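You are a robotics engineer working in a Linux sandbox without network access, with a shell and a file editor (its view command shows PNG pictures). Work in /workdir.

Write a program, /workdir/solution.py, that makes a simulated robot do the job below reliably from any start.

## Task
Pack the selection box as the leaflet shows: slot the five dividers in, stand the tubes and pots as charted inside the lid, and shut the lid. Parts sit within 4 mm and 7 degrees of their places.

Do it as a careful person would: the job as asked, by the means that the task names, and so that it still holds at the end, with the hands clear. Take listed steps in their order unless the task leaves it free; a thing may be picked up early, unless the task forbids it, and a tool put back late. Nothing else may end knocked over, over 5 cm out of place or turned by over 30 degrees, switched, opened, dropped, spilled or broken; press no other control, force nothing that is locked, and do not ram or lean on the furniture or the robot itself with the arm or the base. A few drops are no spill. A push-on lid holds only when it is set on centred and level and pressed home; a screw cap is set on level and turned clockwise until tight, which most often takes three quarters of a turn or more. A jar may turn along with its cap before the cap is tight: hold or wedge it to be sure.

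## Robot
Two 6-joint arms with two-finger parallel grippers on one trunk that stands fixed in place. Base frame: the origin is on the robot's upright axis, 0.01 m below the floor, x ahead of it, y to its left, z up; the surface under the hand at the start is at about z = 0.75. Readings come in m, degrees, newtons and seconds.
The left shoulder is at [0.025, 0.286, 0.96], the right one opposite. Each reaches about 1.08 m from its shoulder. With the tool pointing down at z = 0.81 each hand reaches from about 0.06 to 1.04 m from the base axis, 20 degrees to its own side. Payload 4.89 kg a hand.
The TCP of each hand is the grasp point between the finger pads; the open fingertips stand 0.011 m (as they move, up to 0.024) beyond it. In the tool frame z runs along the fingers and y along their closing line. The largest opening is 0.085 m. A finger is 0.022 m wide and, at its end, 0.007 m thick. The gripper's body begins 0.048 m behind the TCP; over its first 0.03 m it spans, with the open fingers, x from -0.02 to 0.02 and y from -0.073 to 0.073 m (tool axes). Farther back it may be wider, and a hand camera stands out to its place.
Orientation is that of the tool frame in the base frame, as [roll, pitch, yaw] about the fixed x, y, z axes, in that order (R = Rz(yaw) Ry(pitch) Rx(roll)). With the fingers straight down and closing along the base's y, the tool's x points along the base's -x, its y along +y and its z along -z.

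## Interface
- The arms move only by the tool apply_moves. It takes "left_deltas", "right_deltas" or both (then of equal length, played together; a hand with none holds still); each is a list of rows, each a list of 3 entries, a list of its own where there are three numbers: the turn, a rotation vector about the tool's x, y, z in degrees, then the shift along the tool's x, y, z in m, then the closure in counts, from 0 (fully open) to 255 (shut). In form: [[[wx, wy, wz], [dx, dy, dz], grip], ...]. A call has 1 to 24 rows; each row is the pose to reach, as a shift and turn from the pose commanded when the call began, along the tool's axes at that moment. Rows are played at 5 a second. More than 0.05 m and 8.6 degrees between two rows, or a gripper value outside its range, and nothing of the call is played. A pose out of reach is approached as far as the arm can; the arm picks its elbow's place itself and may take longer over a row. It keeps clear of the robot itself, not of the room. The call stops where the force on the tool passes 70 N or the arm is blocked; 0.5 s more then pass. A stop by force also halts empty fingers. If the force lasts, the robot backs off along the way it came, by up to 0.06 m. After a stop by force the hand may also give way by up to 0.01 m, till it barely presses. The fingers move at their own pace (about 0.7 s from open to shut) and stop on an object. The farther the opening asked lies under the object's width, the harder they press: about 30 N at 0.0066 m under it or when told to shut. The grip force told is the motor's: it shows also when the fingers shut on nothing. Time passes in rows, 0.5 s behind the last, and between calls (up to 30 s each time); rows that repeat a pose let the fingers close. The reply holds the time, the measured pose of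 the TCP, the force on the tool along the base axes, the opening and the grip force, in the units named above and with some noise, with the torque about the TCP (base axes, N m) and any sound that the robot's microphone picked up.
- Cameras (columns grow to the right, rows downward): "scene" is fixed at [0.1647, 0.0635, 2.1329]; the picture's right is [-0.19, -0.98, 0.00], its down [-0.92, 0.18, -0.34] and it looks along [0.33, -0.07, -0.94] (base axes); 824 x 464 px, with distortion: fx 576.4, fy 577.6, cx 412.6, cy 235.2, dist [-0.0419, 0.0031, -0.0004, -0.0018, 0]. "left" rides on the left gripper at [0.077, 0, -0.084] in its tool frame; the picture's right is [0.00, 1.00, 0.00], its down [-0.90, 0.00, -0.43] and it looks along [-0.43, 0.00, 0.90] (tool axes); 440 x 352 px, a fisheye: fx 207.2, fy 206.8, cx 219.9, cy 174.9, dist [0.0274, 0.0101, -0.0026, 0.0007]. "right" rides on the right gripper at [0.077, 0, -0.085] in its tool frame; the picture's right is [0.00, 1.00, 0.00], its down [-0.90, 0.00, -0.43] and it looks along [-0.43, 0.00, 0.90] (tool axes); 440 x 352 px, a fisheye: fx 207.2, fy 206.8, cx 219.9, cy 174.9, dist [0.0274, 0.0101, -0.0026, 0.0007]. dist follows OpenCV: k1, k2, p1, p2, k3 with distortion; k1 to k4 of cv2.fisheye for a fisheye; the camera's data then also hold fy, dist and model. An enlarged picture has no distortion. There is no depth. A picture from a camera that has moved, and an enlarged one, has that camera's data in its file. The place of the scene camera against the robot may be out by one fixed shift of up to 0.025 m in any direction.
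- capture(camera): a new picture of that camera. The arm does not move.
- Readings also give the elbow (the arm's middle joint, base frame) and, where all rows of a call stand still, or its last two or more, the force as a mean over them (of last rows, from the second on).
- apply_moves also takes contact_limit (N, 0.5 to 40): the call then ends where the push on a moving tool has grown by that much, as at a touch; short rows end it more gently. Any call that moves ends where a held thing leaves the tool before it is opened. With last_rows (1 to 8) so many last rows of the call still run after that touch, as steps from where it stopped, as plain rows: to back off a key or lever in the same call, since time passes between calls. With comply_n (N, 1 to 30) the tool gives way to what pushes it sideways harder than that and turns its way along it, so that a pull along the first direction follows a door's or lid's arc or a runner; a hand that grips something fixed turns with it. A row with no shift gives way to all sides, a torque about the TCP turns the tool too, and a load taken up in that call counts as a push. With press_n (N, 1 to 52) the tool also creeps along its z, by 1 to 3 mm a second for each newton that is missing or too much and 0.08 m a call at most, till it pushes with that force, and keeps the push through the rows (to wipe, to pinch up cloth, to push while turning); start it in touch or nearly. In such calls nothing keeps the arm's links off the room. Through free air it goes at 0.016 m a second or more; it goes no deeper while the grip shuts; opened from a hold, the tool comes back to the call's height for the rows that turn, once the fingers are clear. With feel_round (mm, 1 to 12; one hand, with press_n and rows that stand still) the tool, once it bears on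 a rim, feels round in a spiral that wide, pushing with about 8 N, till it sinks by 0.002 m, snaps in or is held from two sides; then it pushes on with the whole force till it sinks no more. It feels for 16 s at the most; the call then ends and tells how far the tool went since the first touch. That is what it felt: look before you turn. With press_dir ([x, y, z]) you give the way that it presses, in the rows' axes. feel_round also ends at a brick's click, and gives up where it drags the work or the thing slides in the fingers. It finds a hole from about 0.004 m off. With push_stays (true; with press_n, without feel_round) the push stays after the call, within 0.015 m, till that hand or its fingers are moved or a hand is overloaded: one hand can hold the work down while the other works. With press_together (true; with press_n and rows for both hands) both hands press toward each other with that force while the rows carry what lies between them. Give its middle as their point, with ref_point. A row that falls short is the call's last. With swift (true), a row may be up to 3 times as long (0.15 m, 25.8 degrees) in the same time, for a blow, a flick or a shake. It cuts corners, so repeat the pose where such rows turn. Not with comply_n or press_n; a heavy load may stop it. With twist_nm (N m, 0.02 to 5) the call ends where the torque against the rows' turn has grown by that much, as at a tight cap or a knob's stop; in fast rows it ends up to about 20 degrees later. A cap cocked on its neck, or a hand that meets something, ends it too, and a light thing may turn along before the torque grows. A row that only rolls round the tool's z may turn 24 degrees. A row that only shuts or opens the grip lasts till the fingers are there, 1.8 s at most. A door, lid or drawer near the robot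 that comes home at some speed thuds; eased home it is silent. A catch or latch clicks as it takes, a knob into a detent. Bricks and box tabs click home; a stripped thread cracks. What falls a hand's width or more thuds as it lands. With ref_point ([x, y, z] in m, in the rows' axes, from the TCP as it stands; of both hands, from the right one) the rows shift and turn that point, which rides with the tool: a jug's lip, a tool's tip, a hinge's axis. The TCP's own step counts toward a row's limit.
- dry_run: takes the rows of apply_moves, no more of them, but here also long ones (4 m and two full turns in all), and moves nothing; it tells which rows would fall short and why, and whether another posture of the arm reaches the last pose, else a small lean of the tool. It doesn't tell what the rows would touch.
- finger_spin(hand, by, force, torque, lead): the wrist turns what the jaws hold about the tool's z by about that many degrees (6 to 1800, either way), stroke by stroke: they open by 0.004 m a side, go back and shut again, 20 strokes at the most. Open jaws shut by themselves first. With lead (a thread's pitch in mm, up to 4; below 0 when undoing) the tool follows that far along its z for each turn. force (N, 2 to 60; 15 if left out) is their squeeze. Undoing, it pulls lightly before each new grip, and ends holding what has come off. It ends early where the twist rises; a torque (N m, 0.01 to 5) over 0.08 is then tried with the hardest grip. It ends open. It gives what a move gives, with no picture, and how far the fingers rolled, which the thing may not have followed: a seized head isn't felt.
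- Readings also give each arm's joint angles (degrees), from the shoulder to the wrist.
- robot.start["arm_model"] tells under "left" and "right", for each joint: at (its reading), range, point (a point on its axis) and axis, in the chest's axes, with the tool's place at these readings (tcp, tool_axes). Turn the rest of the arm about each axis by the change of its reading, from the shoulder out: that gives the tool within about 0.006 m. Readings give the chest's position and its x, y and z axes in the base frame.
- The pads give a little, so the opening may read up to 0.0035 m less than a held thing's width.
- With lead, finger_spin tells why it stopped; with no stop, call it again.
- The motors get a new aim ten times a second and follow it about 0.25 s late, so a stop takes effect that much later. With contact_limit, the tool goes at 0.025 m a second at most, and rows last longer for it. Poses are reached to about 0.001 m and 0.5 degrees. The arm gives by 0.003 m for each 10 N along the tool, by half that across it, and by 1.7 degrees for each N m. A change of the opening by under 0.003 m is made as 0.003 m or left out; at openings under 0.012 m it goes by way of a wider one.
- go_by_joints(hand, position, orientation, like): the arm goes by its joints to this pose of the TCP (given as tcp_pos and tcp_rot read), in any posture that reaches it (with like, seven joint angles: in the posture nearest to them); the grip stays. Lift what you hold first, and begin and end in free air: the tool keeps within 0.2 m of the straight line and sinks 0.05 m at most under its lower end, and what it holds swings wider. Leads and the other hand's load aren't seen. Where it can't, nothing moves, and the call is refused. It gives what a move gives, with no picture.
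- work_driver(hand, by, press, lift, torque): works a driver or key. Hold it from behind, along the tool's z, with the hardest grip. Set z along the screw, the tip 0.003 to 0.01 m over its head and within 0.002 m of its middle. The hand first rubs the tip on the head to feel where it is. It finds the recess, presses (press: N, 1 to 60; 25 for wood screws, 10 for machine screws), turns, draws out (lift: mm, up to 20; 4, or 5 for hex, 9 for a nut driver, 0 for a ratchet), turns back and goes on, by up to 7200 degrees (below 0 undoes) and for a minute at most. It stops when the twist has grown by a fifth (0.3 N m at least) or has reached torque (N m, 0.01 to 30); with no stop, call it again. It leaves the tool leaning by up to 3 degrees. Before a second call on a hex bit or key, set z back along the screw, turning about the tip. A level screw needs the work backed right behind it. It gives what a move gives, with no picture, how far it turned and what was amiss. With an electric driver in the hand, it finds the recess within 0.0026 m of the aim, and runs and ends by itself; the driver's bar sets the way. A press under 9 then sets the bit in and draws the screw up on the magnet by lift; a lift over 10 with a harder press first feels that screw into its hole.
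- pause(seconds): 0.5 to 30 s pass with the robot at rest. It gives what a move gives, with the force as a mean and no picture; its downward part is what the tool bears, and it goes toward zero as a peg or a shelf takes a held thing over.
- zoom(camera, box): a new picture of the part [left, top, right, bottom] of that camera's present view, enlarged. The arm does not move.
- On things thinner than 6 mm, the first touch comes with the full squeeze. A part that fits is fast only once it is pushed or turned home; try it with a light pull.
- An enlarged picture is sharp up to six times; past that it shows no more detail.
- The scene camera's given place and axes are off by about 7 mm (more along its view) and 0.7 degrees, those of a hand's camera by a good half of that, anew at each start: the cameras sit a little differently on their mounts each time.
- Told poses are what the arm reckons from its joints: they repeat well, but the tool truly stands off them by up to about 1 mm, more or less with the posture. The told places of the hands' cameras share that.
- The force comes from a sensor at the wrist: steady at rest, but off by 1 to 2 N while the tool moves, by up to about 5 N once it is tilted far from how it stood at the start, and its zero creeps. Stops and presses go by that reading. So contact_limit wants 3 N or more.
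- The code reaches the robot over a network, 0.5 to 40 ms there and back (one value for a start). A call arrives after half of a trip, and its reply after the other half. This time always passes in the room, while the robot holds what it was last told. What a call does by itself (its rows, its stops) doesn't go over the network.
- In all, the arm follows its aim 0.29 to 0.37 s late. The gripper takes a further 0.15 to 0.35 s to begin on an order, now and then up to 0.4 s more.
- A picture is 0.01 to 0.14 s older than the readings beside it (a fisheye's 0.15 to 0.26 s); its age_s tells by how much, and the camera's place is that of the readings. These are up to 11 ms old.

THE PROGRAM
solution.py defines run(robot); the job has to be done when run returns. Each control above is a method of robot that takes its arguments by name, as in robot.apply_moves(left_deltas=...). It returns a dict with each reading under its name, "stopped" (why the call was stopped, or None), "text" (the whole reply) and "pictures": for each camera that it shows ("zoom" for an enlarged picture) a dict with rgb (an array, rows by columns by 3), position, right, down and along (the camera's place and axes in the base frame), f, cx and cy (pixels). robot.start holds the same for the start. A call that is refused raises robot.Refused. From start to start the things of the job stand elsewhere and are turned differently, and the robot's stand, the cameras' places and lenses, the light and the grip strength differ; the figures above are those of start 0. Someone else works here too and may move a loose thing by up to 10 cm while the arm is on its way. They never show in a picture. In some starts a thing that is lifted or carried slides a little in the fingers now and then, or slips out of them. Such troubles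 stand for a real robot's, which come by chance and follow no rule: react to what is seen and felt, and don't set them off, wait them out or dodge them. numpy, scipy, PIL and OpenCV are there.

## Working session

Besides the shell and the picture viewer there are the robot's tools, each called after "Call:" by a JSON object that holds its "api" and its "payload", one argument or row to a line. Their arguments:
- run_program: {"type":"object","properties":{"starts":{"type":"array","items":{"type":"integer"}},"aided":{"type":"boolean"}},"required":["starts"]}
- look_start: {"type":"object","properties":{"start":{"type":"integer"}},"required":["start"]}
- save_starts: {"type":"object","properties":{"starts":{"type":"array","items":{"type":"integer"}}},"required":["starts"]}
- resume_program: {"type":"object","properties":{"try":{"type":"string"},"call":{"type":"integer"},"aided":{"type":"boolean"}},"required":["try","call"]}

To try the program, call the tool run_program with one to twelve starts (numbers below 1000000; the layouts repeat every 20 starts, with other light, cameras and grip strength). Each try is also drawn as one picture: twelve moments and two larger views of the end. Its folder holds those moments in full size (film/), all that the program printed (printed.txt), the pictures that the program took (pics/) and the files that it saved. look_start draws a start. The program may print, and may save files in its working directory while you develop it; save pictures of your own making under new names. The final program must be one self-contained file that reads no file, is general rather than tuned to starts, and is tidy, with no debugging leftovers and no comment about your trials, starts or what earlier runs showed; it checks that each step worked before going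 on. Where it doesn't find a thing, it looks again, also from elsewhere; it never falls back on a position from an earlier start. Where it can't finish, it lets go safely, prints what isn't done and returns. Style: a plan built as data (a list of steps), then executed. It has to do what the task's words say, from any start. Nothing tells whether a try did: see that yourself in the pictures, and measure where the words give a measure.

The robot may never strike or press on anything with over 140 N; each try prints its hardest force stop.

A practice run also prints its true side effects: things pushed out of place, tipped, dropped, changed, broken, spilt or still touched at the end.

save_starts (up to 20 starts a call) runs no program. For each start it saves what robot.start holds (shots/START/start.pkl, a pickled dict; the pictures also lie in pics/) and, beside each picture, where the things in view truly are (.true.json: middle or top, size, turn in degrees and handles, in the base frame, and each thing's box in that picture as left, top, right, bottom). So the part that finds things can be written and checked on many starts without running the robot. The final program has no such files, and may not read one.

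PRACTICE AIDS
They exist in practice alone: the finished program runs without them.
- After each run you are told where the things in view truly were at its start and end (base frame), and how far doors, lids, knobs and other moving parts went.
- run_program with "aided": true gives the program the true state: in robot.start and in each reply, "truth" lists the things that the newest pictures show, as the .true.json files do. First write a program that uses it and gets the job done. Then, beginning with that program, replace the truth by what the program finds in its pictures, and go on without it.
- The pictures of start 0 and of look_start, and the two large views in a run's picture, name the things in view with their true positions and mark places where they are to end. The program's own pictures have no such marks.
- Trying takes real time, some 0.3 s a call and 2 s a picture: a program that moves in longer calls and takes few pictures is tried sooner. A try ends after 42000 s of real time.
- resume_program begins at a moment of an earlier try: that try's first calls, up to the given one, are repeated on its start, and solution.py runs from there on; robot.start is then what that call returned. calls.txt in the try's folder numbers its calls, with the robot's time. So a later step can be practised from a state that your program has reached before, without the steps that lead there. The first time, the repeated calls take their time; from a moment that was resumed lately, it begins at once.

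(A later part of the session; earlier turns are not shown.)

View /tmp/sc1.png

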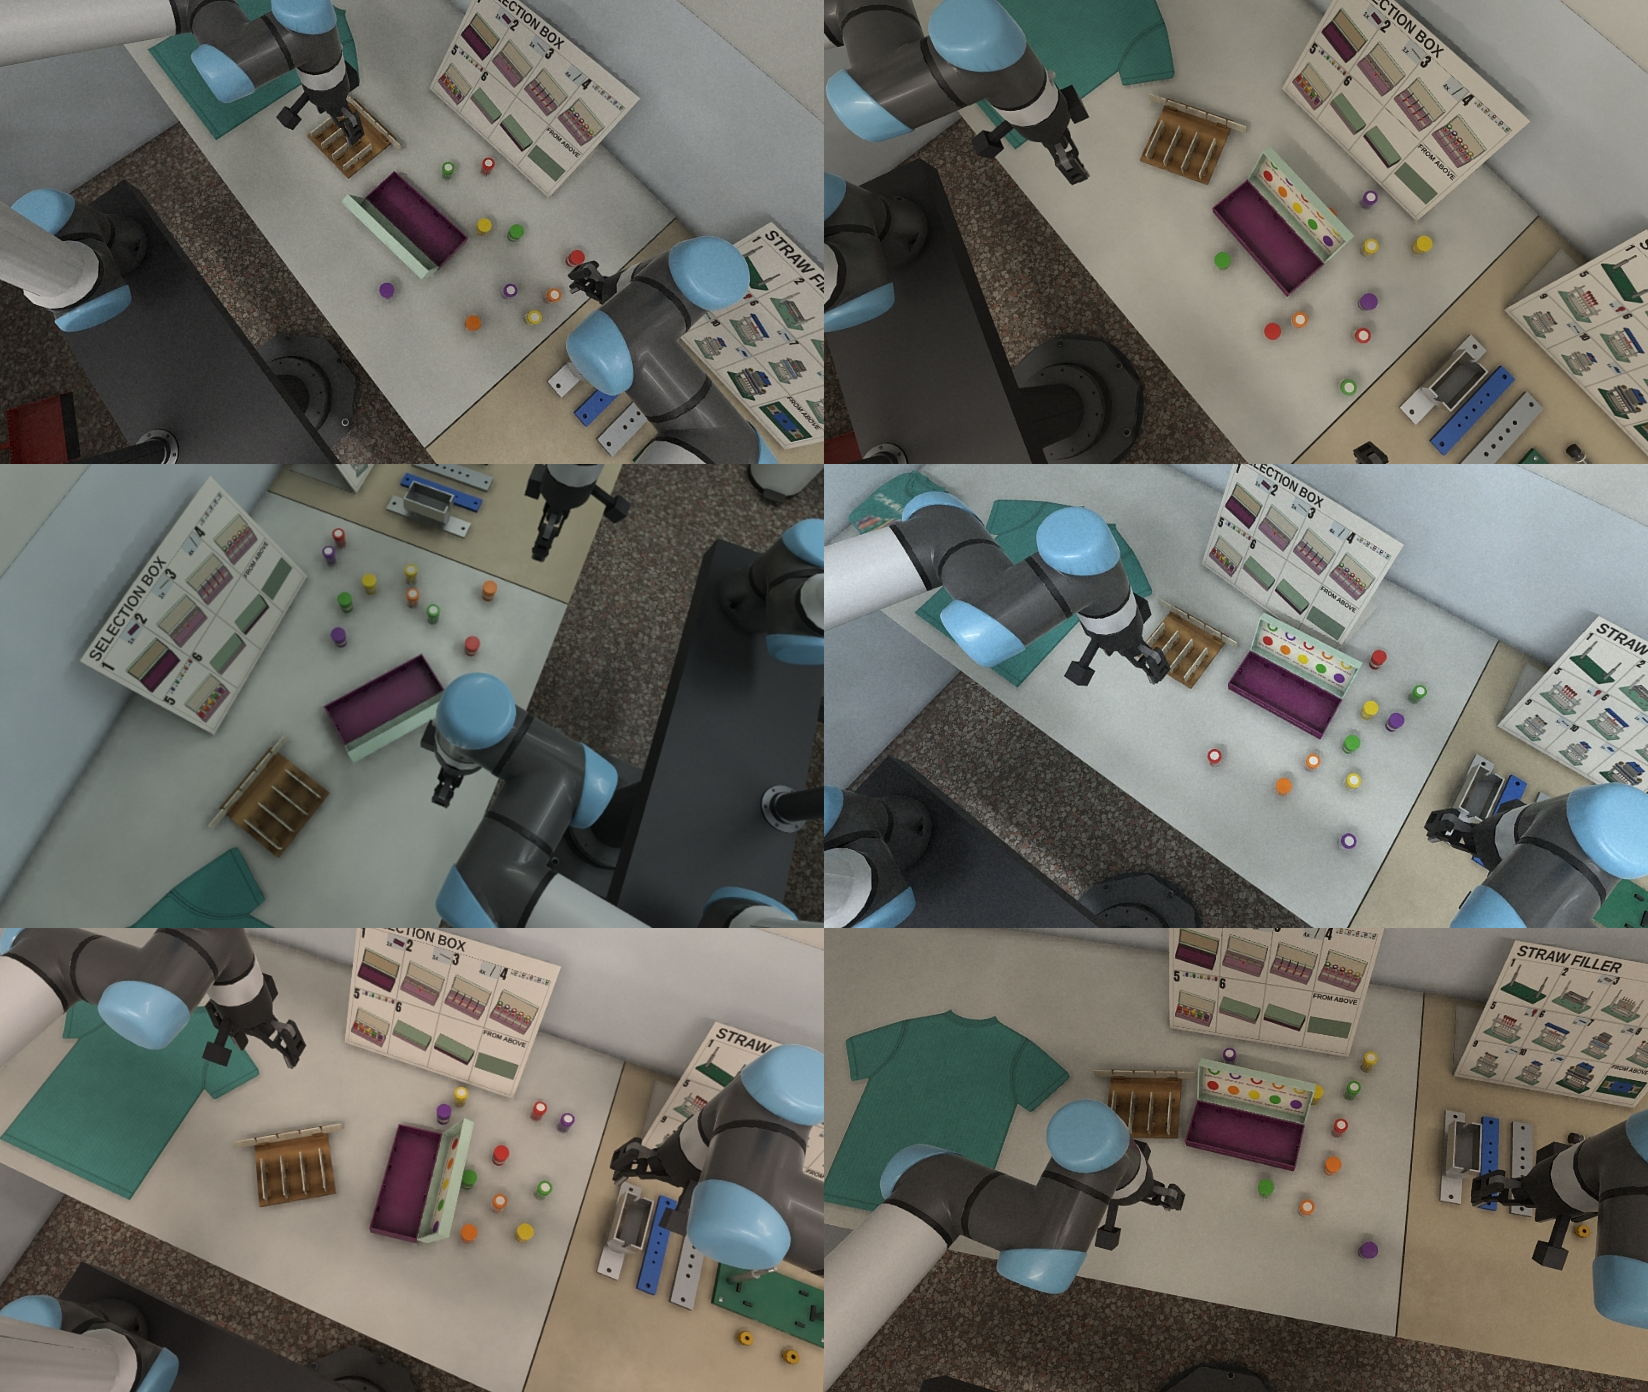

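View /tmp/sc2.png

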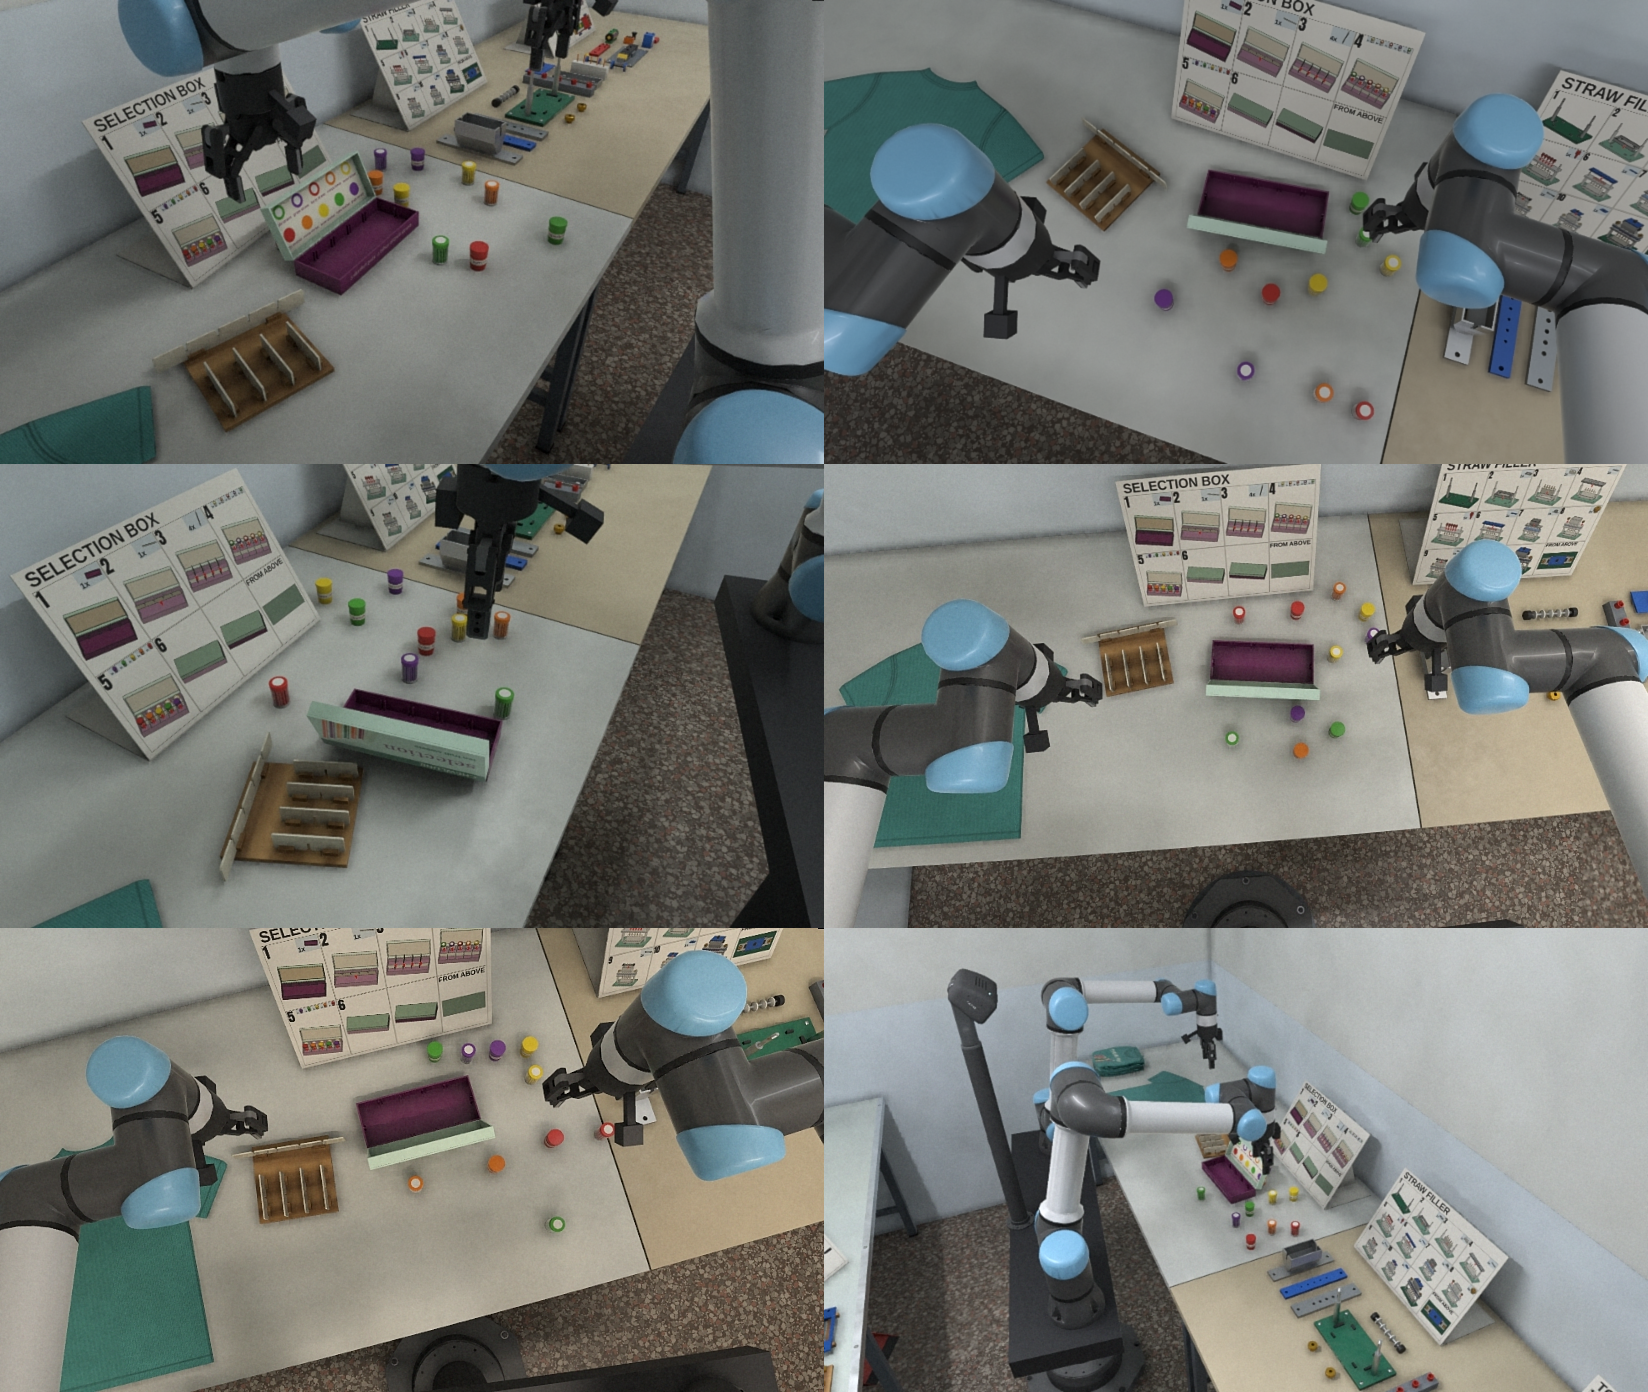

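```bash
cd /workdir; cat > solution.py <<'E'
import numpy as np
def run(robot):
    for box in ([60,20,190,200],[130,0,260,150],[60,130,200,300],[170,60,330,220],[290,210,520,330],[200,260,390,420],[250,90,530,260]):
        r=robot.zoom(camera='scene',box=box)
        print(r['text'], {k:(v if k!='rgb' else v.shape) for k,v in r['pictures']['zoom'].items()})
    r=robot.zoom(camera='left',box=[150,100,300,220])
    print(r['text'], {k:(v if k!='rgb' else v.shape) for k,v in r['pictures']['zoom'].items()})
    print(r.keys())
    r=robot.apply_moves(left_deltas=[[[0,0,0],[0,0,0.01],0]])
    print(r['text'], r.keys(), r['pictures'].keys())
    print(r.get('truth'))
    r=robot.capture(camera='left')
    print(r['text'], r.keys(), r['pictures'].keys())
    r=robot.dry_run(left_deltas=[[[0,0,0],[-0.6,0,0.2],0]])
    print(r['text'], r.keys())
E
```

```text
(no output)
```

Call:
{"api": "run_program", "payload": {
  "starts": [14],
  "aided": true
}}

```text
start 14: the program ran to its end; ended at 1 s after 11 calls; force stops 0; side effects: none; picture: runs/003_start14/film.png
truly, at the start (base frame, m): selection box middle [0.649, -0.015, 0.75], turned -3.0 degrees; long divider middle [0.83, 0.171, 0.756], turned -79.0 degrees; short divider middle [0.728, 0.214, 0.756], turned 11.0 degrees; short divider middle [0.736, 0.174, 0.756], turned 11.0 degrees; short divider middle [0.744, 0.133, 0.756], turned 11.0 degrees; short divider middle [0.752, 0.093, 0.756], turned 11.0 degrees; green straw tube middle [0.533, -0.107, 0.756], turned -153.0 degrees; purple straw tube middle [0.697, -0.153, 0.756], turned 92.0 degrees; red straw tube middle [0.88, -0.039, 0.756], turned -15.0 degrees; orange straw tube middle [0.568, -0.319, 0.756], turned -160.0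 degrees; yellow straw tube middle [0.641, -0.29, 0.756], turned 120.0 degrees; red sherbet pot middle [0.689, -0.234, 0.755], turned -132.0 degrees; orange sherbet pot middle [0.645, -0.364, 0.755], turned -148.0 degrees; yellow sherbet pot middle [0.923, -0.344, 0.755], turned -129.0 degrees; green sherbet pot middle [0.836, -0.29, 0.755], turned -28.0 degrees; purple sherbet pot middle [0.798, -0.416, 0.755], turned 105.0 degrees
truly, at the end (base frame, m): selection box middle [0.649, -0.015, 0.75], turned -3.0 degrees; long divider middle [0.83, 0.171, 0.756], turned -79.0 degrees; short divider middle [0.728, 0.214, 0.756], turned 11.0 degrees; short divider middle [0.736, 0.174, 0.756], turned 11.0 degrees; short divider middle [0.744, 0.133, 0.756], turned 11.0 degrees; short divider middle [0.752, 0.093, 0.756], turned 11.0 degrees; green straw tube middle [0.533, -0.107, 0.756], turned -153.0 degrees; purple straw tube middle [0.697, -0.153, 0.756], turned 92.0 degrees; red straw tube middle [0.88, -0.039, 0.756], turned -15.0 degrees; orange straw tube middle [0.568, -0.319, 0.756], turned -160.0 degrees; yellow straw tube middle [0.641, -0.29, 0.756], turned 120.0 degrees; red sherbet pot middle [0.689, -0.234, 0.755], turned -132.0 degrees; orange sherbet pot middle [0.645, -0.364, 0.755], turned -148.0 degrees; yellow sherbet pot middle [0.923, -0.344, 0.755], turned -129.0 degrees; green sherbet pot middle [0.836, -0.29, 0.755], turned -28.0 degrees; purple sherbet pot middle [0.798, -0.416, 0.755], turned 105.0 degrees
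e': [0.231, 0.003, 0.028], 'yaw': -79.0, 'tilt': 0, 'foot_top_z': [0.742, 0.77]}, {'name': 'short divider', 'centre': [0.728, 0.214, 0.756], 'size': [0.09, 0.003, 0.028], 'yaw': 11.0, 'tilt': 0, 'foot_top_z': [0.742, 0.77]}, {'name': 'short divider', 'centre': [0.736, 0.174, 0.756], 'size': [0.09, 0.003, 0.028], 'yaw': 11.0, 'tilt': 0, 'foot_top_z': [0.742, 0.77]}, {'name': 'short divider', 'centre': [0.744, 0.133, 0.756], 'size': [0.09, 0.003, 0.028], 'yaw': 11.0, 'tilt': 0, 'foot_top_z': [0.742, 0.77]}, {'name': 'short divider', 'centre': [0.752, 0.093, 0.756], 'size': [0.09, 0.003, 0.028], 'yaw': 11.0, 'tilt': 0, 'foot_top_z': [0.742, 0.77]}, {'name': 'green straw tube', 'centre': [0.533, -0.107, 0.756], 'size': [0.029, 0.029, 0.044], 'yaw': -153.0, 'tilt': 0, 'foot_top_z': [0.734, 0.778]}, {'name': 'purple straw tube', 'centre': [0.697, -0.153, 0.756], 'size': [0.029, 0.029, 0.044], 'yaw': 92.0, 'tilt': 0, 'foot_top_z': [0.734, 0.778]}, {'name': 'red straw tube', 'centre': [0.88, -0.039, 0.756], 'size': [0.029, 0.029, 0.044], 'yaw': -15.0, 'tilt': 0, 'foot_top_z': [0.734, 0.778]}, {'name': 'orange straw tube', 'centre': [0.568, -0.319, 0.756], 'size': [0.029, 0.029, 0.044], 'yaw': -160.0, 'tilt': 0, 'foot_top_z': [0.734, 0.778]}, {'name': 'yellow straw tube', 'centre': [0.641, -0.29, 0.756], 'size': [0.029, 0.029, 0.044], 'yaw': 120.0, 'tilt': 0, 'foot_top_z': [0.734, 0.778]}, {'name': 'red sherbet pot', 'centre': [0.689, -0.234, 0.755], 'size': [0.033, 0.033, 0.043], 'yaw': -132.0, 'tilt': 0, 'foot_top_z': [0.734, 0.777]}, {'name': 'orange sherbet pot', 'centre': [0.645, -0.364, 0.755], 'size': [0.033, 0.033, 0.043], 'yaw': -148.0, 'tilt': 0, 'foot_top_z': [0.734, 0.777]}, {'name': 'yellow sherbet pot', 'centre': [0.923, -0.344, 0.755], 'size': [0.033, 0.033, 0.043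], 'yaw': -129.0, 'tilt': 0, 'foot_top_z': [0.734, 0.777]}, {'name': 'green sherbet pot', 'centre': [0.836, -0.29, 0.755], 'size': [0.033, 0.033, 0.043], 'yaw': -28.0, 'tilt': 0, 'foot_top_z': [0.734, 0.777]}, {'name': 'purple sherbet pot', 'centre': [0.798, -0.416, 0.755], 'size': [0.033, 0.033, 0.043], 'yaw': 105.0, 'tilt': 0, 'foot_top_z': [0.734, 0.777]}]
taken dict_keys(['stopped', 'text', 'taken', 'truth', 'pictures']) dict_keys(['left'])
left hand would fall short: row 1 (row 1: joint 3 at its end (1 is at the shoulder); short by 0.276 m and 0.0 degrees; no clear posture reaches the last pose from here) dict_keys(['stopped', 'text', 'left hand would fall short', 'truth', 'pictures'])
```

```bash
cd /workdir; ls runs/003_start14 runs/003_start14/*/; cut -c1-600 runs/003_start14/printed.txt; cat runs/003_start14/calls.txt
```

```text
runs/003_start14:
calls.txt
film
film.png
pics
printed.txt
solution.py

runs/003_start14/film/:
00_0s.png
01_0s.png
02_0s.png
03_0s.png
04_0s.png
05_0s.png
06_1s.png
07_1s.png
08_1s.png
09_1s.png
10_1s.png
11_1s.png

runs/003_start14/pics/:
000_left.json
000_left.png
000_right.json
000_right.png
000_scene.json
000_scene.png
001_zoom.json
001_zoom.png
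002_zoom.json
002_zoom.png
003_zoom.json
003_zoom.png
004_zoom.json
004_zoom.png
005_zoom.json
005_zoom.png
006_zoom.json
006_zoom.png
007_zoom.json
007_zoom.png
008_zoom.json
008_zoom.png
010_left.json
010_left.png
2.51 times; it has an f, cx and cy of its own {'position': array([0.4877, 0.6086, 1.3982]), 'right': array([-0.9652, -0.2615,  0.    ]), 'down': array([-0.1734,  0.6402, -0.7483]), 'along': array([ 0.1957, -0.7223, -0.6633]), 'f': 1503.9, 'cx': 1088.5, 'cy': 548.2, 'age_s': 0.023, 'rgb': (460, 824, 3)}
3.01 times; it has an f, cx and cy of its own {'position': array([0.4877, 0.6086, 1.3982]), 'right': array([-0.9652, -0.2615,  0.    ]), 'down': array([-0.1734,  0.6402, -0.7483]), 'along': array([ 0.1957, -0.7223, -0.6633]), 'f': 1805.4, 'cx': 1073.3, 'cy': 716.6, 'age_s': 0.053, 'rgb': (460, 824, 3)}
2.67 times; it has an f, cx and cy of its own {'position': array([0.4877, 0.6086, 1.3982]), 'right': array([-0.9652, -0.2615,  0.    ]), 'down': array([-0.1734,  0.6402, -0.7483]), 'along': array([ 0.1957, -0.7223, -0.6633]), 'f': 1602.4, 'cx': 1159.8, 'cy': 284.2, 'age_s': 0.049, 'rgb': (460, 824, 3)}
2.85 times; it has an f, cx and cy of its own {'position': array([0.4877, 0.6086, 1.3982]), 'right': array([-0.9652, -0.2615,  0.    ]), 'down': array([-0.1734,  0.6402, -0.7483]), 'along': array([ 0.1957, -0.7223, -0.6633]), 'f': 1709.3, 'cx': 878.4, 'cy': 503.0, 'age_s': 0.036, 'rgb': (460, 824, 3)}
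3.57 times; it has an f, cx and cy of its own {'position': array([0.4877, 0.6086, 1.3982]), 'right': array([-0.9652, -0.2615,  0.    ]), 'down': array([-0.1734,  0.6402, -0.7483]), 'along': array([ 0.1957, -0.7223, -0.6633]), 'f': 2140.6, 'cx': 438.6, 'cy': 105.4, 'age_s': 0.033, 'rgb': (460, 824, 3)}
2.85 times; it has an f, cx and cy of its own {'position': array([0.4877, 0.6086, 1.3982]), 'right': array([-0.9652, -0.2615,  0.    ]), 'down': array([-0.1734,  0.6402, -0.7483]), 'along': array([ 0.1957, -0.7223, -0.6633]), 'f': 1708.4, 'cx': 749.3, 'cy': -70.5, 'age_s': 0.053, 'rgb': (460, 824, 3)}
2.70 times; it has an f, cx and cy of its own {'position': array([0.4877, 0.6086, 1.3982]), 'right': array([-0.9652, -0.2615,  0.    ]), 'down': array([-0.1734,  0.6402, -0.7483]), 'along': array([ 0.1957, -0.7223, -0.6633]), 'f': 1617.4, 'cx': 472.8, 'cy': 392.9, 'age_s': 0.049, 'rgb': (460, 824, 3)}
2.69 times; it has an f, cx and cy of its own {'position': array([0.4795, 0.0784, 1.1347]), 'right': array([1.6e-03, 1.0e+00, 8.0e-04]), 'down': array([ 0.9032, -0.0018,  0.4293]), 'along': array([ 0.4293,  0.    , -0.9032]), 'f': 558.4, 'cx': 203.7, 'cy': 265.7, 'age_s': 0.207, 'rgb': (440, 440, 3)}
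dict_keys(['stopped', 'text', '2.69 times; it has an f, cx and cy of its own', 'truth', 'pictures'])
time: 1.0
left_tcp_pos: [0.5552, 0.0777, 1.039]
left_tcp_rot: [-180.0, 0.0, -180.0]
left_ft_force: [0.0, -0.2, 0.4]
left_torque: [0.03, 0.0, 0.01]
left_gripper_width: 0.0853
left_finger_force: 0.0
left_joint angles: [21.8, 14.4, 0.0, 89.0, 103.3, 90.0, 21.7]
left_elbow: [0.1549, 0.374, 1.372]
right_tcp_pos: [0.6237, -0.4131, 1.0282]
right_tcp_rot: [-180.0, 0.1, -180.0]
right_ft_force: [-0.1, 0.4, -0.2]
right_torque: [-0.06, -0.01, 0.0]
right_gripper_width: 0.0853
right_finger_force: 0.1
right_joint angles: [-13.1, 9.6, 0.0, 96.6, 106.2, 90.0, -13.0]
right_elbow: [0.1299, -0.4289, 1.3789]
left joints allow a turn about the tool's z of: [190.0, -150.0]
chest position: [0.0001, 0.0, 0.96]
chest axes: [[1.0, 0.0, 0.0], [0.0, 1.0, 0.0], [0.0, 0.0, 1.0]] dict_keys(['stopped', 'text', 'time', 'left_tcp_pos', 'left_tcp_rot', 'left_ft_force', 'left_torque', 'left_gripper_width', 'left_finger_force', 'left_joint angles', 'left_elbow', 'right_tcp_pos', 'right_tcp_rot', 'right_ft_force', 'right_torque', 'right_gripper_width', 'right_finger_force', 'right_joint angles', 'right_elbow', "left joints allow a turn about the tool's z of", 'chest position', 'chest axes', 'truth', 'pictures']) dict_keys([])
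[{'name': 'selection box', 'centre': [0.649, -0.015, 0.75], 'size': [0.238, 0.097, 0.032], 'yaw': -3.0, 'tilt': 0, 'foot_top_z': [0.734, 0.766]}, {'name': 'long divider', 'centre': [0.83, 0.171, 0.756], 'size': [0.231, 0.003, 0.028], 'yaw': -79.0, 'tilt': 0, 'foot_top_z': [0.742, 0.77]}, {'name': 'short divider', 'centre': [0.728, 0.214, 0.756], 'size': [0.09, 0.003, 0.028], 'yaw': 11.0, 'tilt': 0, 'foot_top_z': [0.742, 0.77]}, {'name': 'short divider', 'centre': [0.736, 0.174, 0.756], 'size': [0.09, 0.003, 0.028], 'yaw': 11.0, 'tilt': 0, 'foot_top_z': [0.742, 0.77]}, {'name': 'short divider',
taken dict_keys(['stopped', 'text', 'taken', 'truth', 'pictures']) dict_keys(['left'])
left hand would fall short: row 1 (row 1: joint 3 at its end (1 is at the shoulder); short by 0.276 m and 0.0 degrees; no clear posture reaches the last pose from here) dict_keys(['stopped', 'text', 'left hand would fall short', 'truth', 'pictures'])
1 0.0 s zoom
2 0.1 s zoom
3 0.1 s zoom
4 0.1 s zoom
5 0.1 s zoom
6 0.2 s zoom
7 0.2 s zoom
8 0.2 s zoom
9 1.0 s apply_moves
10 1.1 s capture
11 1.1 s dry_run
```

View /workdir/runs/003_start14/film.png

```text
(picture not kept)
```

```bash
cd /workdir; cat > mont.py <<'E'
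import sys
from PIL import Image
out=sys.argv[1]; cols=int(sys.argv[2]); sc=float(sys.argv[3]); fs=sys.argv[4:]
ims=[Image.open(f).convert('RGB') for f in fs]
ims=[i.resize((int(i.width*sc),int(i.height*sc)),Image.LANCZOS) for i in ims]
w=max(i.width for i in ims);h=max(i.height for i in ims)
W=Image.new('RGB',(w*cols,h*((len(ims)+cols-1)//cols)))
from PIL import ImageDraw
for k,i in enumerate(ims):
    W.paste(i,(w*(k%cols),h*(k//cols)))
    ImageDraw.Draw(W).text((w*(k%cols)+2,h*(k//cols)+2),fs[k].split('/')[-1][:-4],fill=(255,255,0))
W.save(out)
E
python3 mont.py /tmp/m.png 2 1 runs/003_start14/pics/00[2-6]_zoom.png runs/003_start14/pics/008_zoom.png
```

```text
(no output)
```

View /tmp/m.png

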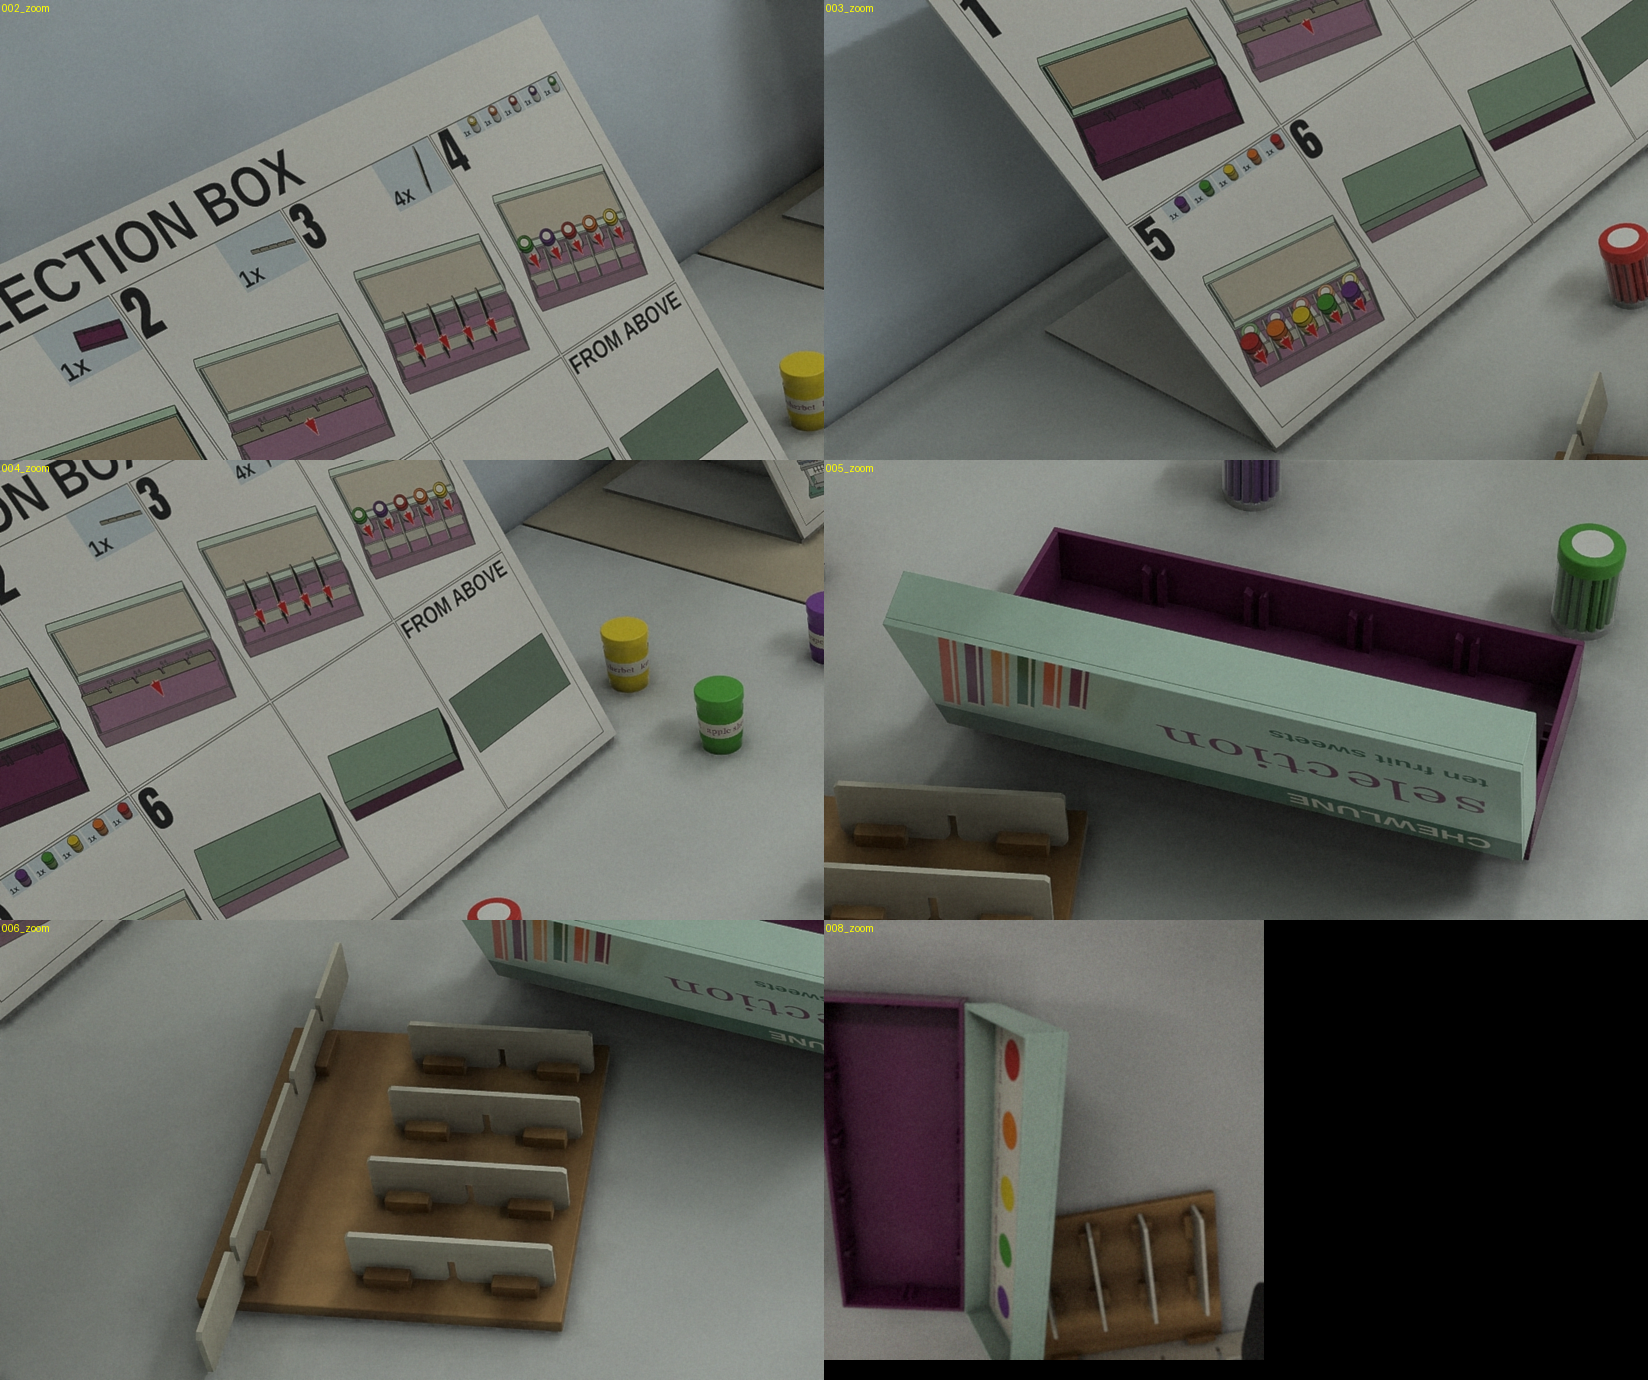

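```bash
cd /workdir; mkdir -p dev; cat > dev/base0.py <<'E'
import math, pickle
import numpy as np, cv2
from scipy.spatial.transform import Rotation as Rot
def pose(R,p):
    T=np.eye(4);T[:3,:3]=R;T[:3,3]=p;return T
def rz(a): return Rot.from_euler('z',a,degrees=True).as_matrix()
def ry(a): return Rot.from_euler('y',a,degrees=True).as_matrix()
def rx(a): return Rot.from_euler('x',a,degrees=True).as_matrix()
DOWN=np.diag([-1.,1,-1])
def down(yaw,tilt=0): return rz(yaw)@ry(-tilt)@DOWN   # yaw: heading the camera looks toward; tilt>0: fingers point ahead
SHOTS=[]
class Rig:
    def __init__(s,robot):
        s.r=robot;s.last=robot.start;s.grip={'left':0,'right':0}
    def T(s,h): return pose(Rot.from_euler('xyz',s.last[h+'_tcp_rot'],degrees=True).as_matrix(),s.last[h+'_tcp_pos'])
    def move(s,h,R,p,grip=None,step=0.04,hold=0,**kw):
        if grip is not None: s.grip[h]=grip
        T0=s.T(h);w=Rot.from_matrix(T0[:3,:3].T@R).as_rotvec();d=np.array(p)-T0[:3,3]
        n=int(max(1,math.ceil(np.linalg.norm(d)/step),math.ceil(np.degrees(np.linalg.norm(w))/7)))
        P=[pose(T0[:3,:3]@Rot.from_rotvec(w*k/n).as_matrix(),T0[:3,3]+d*k/n) for k in range(1,n+1)]
        P+=[P[-1]]*hold
        for i in range(0,len(P),24):
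            Ti=np.linalg.inv(s.T(h));rows=[]
            for Q in P[i:i+24]:
                D=Ti@Q;rows.append([Rot.from_matrix(D[:3,:3]).as_rotvec(degrees=True).tolist(),D[:3,3].tolist(),s.grip[h]])
            s.last=s.r.apply_moves(**{h+'_deltas':rows},**kw)
            if s.last['stopped']: print('stopped',s.last['stopped']);break
        return s.last
    def setgrip(s,h,g):
        s.grip[h]=g
        s.last=s.r.apply_moves(**{h+'_deltas':[[[0,0,0],[0,0,0],g]]*2});return s.last
    def shot(s,h,tag,box=None):
        r=s.r.capture(camera=h) if box is None else s.r.zoom(camera=h,box=box)
        p=list(r['pictures'].values())[0]
        p=dict(p);p.update(tag=tag,hand=h,box=box,read={k:v for k,v in s.last.items() if k not in('pictures','truth','text')},truth=r.get('truth'))
        SHOTS.append(p);return p
    def save(s): pickle.dump(SHOTS,open('shots.pkl','wb'))
E
cat > dev/e1.py <<'E'
def run(robot):
    g=Rig(robot);tr={t['name']:t for t in robot.start['truth']}
    b=tr['selection box'];c=np.array(b['centre']);yaw=b['yaw']+90
    g.shot('left','start');g.shot('right','start')
    for gr in (0,60,110,160,200,255):
        r=g.setgrip('left',gr);print(gr,r['left_gripper_width'],r['left_finger_force'],r['time'])
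        g.shot('left','fing%d'%gr)
        g.shot('left','fingz%d'%gr,[160,170,280,290] if gr>100 else [100,130,340,340])
    g.setgrip('left',0)
    def look(h,c,yaw,tilt,dist,tag,half):
        R=down(yaw,tilt);cam=c-dist*R@np.array([-.43,0,.903]);p=cam-R@np.array([.077,0,-.084])
        r=g.move(h,R,p,hold=2);print(tag,p.round(4),r[h+'_tcp_pos'],r[h+'_tcp_rot'],r[h+'_joint angles'],r['time'])
        g.shot(h,tag);g.shot(h,tag+'z',[220-half,175-half,220+half,175+half])
    look('left',c,yaw,0,.3,'box0',100)
    look('left',c,yaw,-25,.3,'box1',90)
    for i,bx in enumerate(([130,135,210,215],[180,135,260,215],[230,135,310,215])): g.shot('left','box1z%d'%i,bx)
    look('left',c,yaw,25,.3,'box2',100)
    look('left',c,yaw-90,10,.33,'box3',100)
    look('left',c,yaw,0,.35,'box4',100)
    look('left',c,yaw+90,10,.33,'box5',100)
    l=tr['long divider'];y=l['yaw']+90;c=np.array(l['centre'])-rz(y)@np.array([.06,0,0])
    look('left',c,y,0,.35,'hold0',90)
    look('left',c,y,-25,.28,'hold1',90)
    look('left',c,y,25,.28,'hold2',90)
    look('left',c,y-90,20,.28,'hold3',90)
    g.move('left',down(0),[.5,.12,.95])
    g.move('right',down(0),[.5,-.3,1.0])
    g.move('right',down(90),[.5,-.3,1.0])
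    look('right',np.array([.5,.12,1.02]),90,64.5,.4,'side',90)
    g.setgrip('left',255);g.shot('right','sideshut',[130,85,310,265])
    g.move('left',down(90),[.5,.12,.95],hold=2);g.shot('right','frontshut',[130,85,310,265])
    g.setgrip('left',110);g.shot('right','front110',[130,85,310,265])
    g.save()
E
cat dev/base0.py dev/e1.py > solution.py
```

```text
(no output)
```

Call:
{"api": "run_program", "payload": {
  "starts": [0],
  "aided": true
}}

```text
start 0: the program ran to its end; ended at 58 s after 66 calls; force stops 0; side effects: none; picture: runs/004_start0/film.png
truly, at the start (base frame, m): selection box middle [0.678, 0.041, 0.766], turned -65.0 degrees; long divider middle [0.593, 0.343, 0.772], turned -50.0 degrees; short divider middle [0.483, 0.332, 0.772], turned 40.0 degrees; short divider middle [0.509, 0.3, 0.772], turned 40.0 degrees; short divider middle [0.535, 0.269, 0.772], turned 40.0 degrees; short divider middle [0.562, 0.237, 0.772], turned 40.0 degrees; green straw tube middle [0.721, -0.143, 0.772], turned -11.0 degrees; purple straw tube middle [0.723, -0.264, 0.772], turned 171.0 degrees; red straw tube middle [0.786, -0.223, 0.772], turned 132.0 degrees; orange straw tube middle [0.503, -0.286, 0.772], turned -143.0 degrees; yellow straw tube middle [0.82, -0.113, 0.772], turned -83.0 degrees; red sherbet pot middle [0.661, -0.216, 0.771], turned -73.0 degrees; orange sherbet pot middle [0.952, -0.147, 0.771], turned -155.0 degrees; yellow sherbet pot middle [0.526, 0.015, 0.771], turned -107.0 degrees; green sherbet pot middle [0.533, 0.133, 0.771], turned -134.0 degrees; purple sherbet pot middle [0.644, -0.15, 0.771], turned 120.0 degrees
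truly, at the end (base frame, m): selection box middle [0.678, 0.041, 0.766], turned -65.0 degrees; long divider middle [0.593, 0.343, 0.772], turned -50.0 degrees; short divider middle [0.483, 0.332, 0.772], turned 40.0 degrees; short divider middle [0.509, 0.3, 0.772], turned 40.0 degrees; short divider middle [0.535, 0.269, 0.772], turned 40.0 degrees; short divider middle [0.562, 0.237, 0.772], turned 40.0 degrees; green straw tube middle [0.721, -0.143, 0.772], turned -11.0 degrees; purple straw tube middle [0.723, -0.264, 0.772], turned 171.0 degrees; red straw tube middle [0.786, -0.223, 0.772], turned 132.0 degrees; orange straw tube middle [0.503, -0.286, 0.772], turned -143.0 degrees; yellow straw tube middle [0.82, -0.113, 0.772], turned -83.0 degrees; red sherbet pot middle [0.661, -0.216, 0.771], turned -73.0 degrees; orange sherbet pot middle [0.952, -0.147, 0.771], turned -155.0 degrees; yellow sherbet pot middle [0.526, 0.015, 0.771], turned -107.0 degrees; green sherbet pot middle [0.533, 0.133, 0.771], turned -134.0 degrees; purple sherbet pot middle [0.644, -0.15, 0.771], turned 120.0 degrees
0 0.0852 0.1 1.1
60 0.0653 0.0 2.6
110 0.0484 0.0 4.1
160 0.0312 0.0 5.6
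200 0.0185 0.0 7.0
255 0.0 22.0 8.7
box0 [0.6309 0.019  0.9529] [0.6313, 0.0191, 0.9529] [179.9, 0.1, -155.3] [24.0, 30.5, 0.0, 79.1, 109.6, 90.1, 48.8] 13.1
box1 [0.7069 0.0545 0.9574] [0.7064, 0.0554, 0.9571] [-179.9, -25.0, -154.8] [13.9, 46.9, 0.0, 49.0, 76.0, 74.5, 36.4] 14.9
box2 [ 0.5637 -0.0123  0.9134] [0.5638, -0.0135, 0.9142] [-180.0, 24.9, -154.8] [36.9, 27.5, 0.0, 97.4, 137.2, 111.8, 59.7] 17.7
box3 [0.6353 0.1326 0.9655] [0.6355, 0.1331, 0.9654] [-179.9, 9.8, 114.7] [11.4, 19.6, 0.0, 95.5, 120.9, 82.1, -53.5] 21.6
box4 [0.6114 0.0099 0.998 ] [0.6113, 0.0098, 0.9981] [-179.7, 0.0, -154.9] [25.3, 27.1, 0.0, 77.5, 104.8, 89.8, 50.5] 25.3
box5 [ 0.7207 -0.0506  0.9655] [0.7212, -0.0503, 0.9654] [180.0, 10.1, -64.9] [27.8, 54.8, 0.0, 33.4, 80.1, 96.1, 143.3] 29.0
hold0 [0.4907 0.2572 1.004 ] [0.4903, 0.2568, 1.0042] [-179.8, 0.0, -139.9] [3.8, -3.7, 0.0, 114.3, 110.8, 89.9, 43.9] 32.3
hold1 [0.5716 0.325  0.9434] [0.5724, 0.326, 0.9428] [179.9, -24.9, -140.0] [-10.3, 17.5, 0.0, 97.5, 93.0, 78.1, 27.4] 34.2
hold2 [0.4622 0.2333 0.9067] [0.4615, 0.233, 0.9074] [179.9, 24.9, -140.4] [18.9, 2.3, 0.0, 133.5, 149.3, 111.1, 56.1] 36.9
hold3 [0.4837 0.3799 0.9158] [0.4834, 0.3802, 0.9158] [-180.0, 20.0, 130.3] [-24.8, -7.9, 0.0, 137.0, 134.6, 70.8, -73.6] 40.6
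side [ 0.5    -0.1711  1.0536] [0.5008, -0.1723, 1.0539] [-179.9, 64.5, -90.1] [-13.9, -2.2, 0.0, 119.9, 91.3, 28.7, -119.5] 50.1
```

```bash
cd /workdir; ls runs/004_start0; cat > ms.py <<'E'
import sys,pickle
from PIL import Image,ImageDraw
S=pickle.load(open(sys.argv[1]+'/shots.pkl','rb'));cols=int(sys.argv[2]);sc=float(sys.argv[3]);tags=sys.argv[4:]
ims=[(s['tag'],Image.fromarray(s['rgb'])) for t in tags for s in S if s['tag']==t or (t.endswith('*') and s['tag'].startswith(t[:-1]))]
ims=[(t,i.resize((int(i.width*sc),int(i.height*sc)),Image.LANCZOS)) for t,i in ims]
w=max(i.width for t,i in ims);h=max(i.height for t,i in ims)
W=Image.new('RGB',(w*cols,h*((len(ims)+cols-1)//cols)))
for k,(t,i) in enumerate(ims):
    W.paste(i,(w*(k%cols),h*(k//cols)));ImageDraw.Draw(W).text((w*(k%cols)+2,h*(k//cols)+2),t,fill=(255,255,0))
W.save('/tmp/m.png')
E
python3 ms.py runs/004_start0 4 1 box0z box1z box2z box3z box1z0 box1z1 hold0z hold1z hold2z hold3z sidez sideshut frontshut front110 box0 box2
```

```text
calls.txt
film
film.png
pics
printed.txt
shots.pkl
solution.py
```

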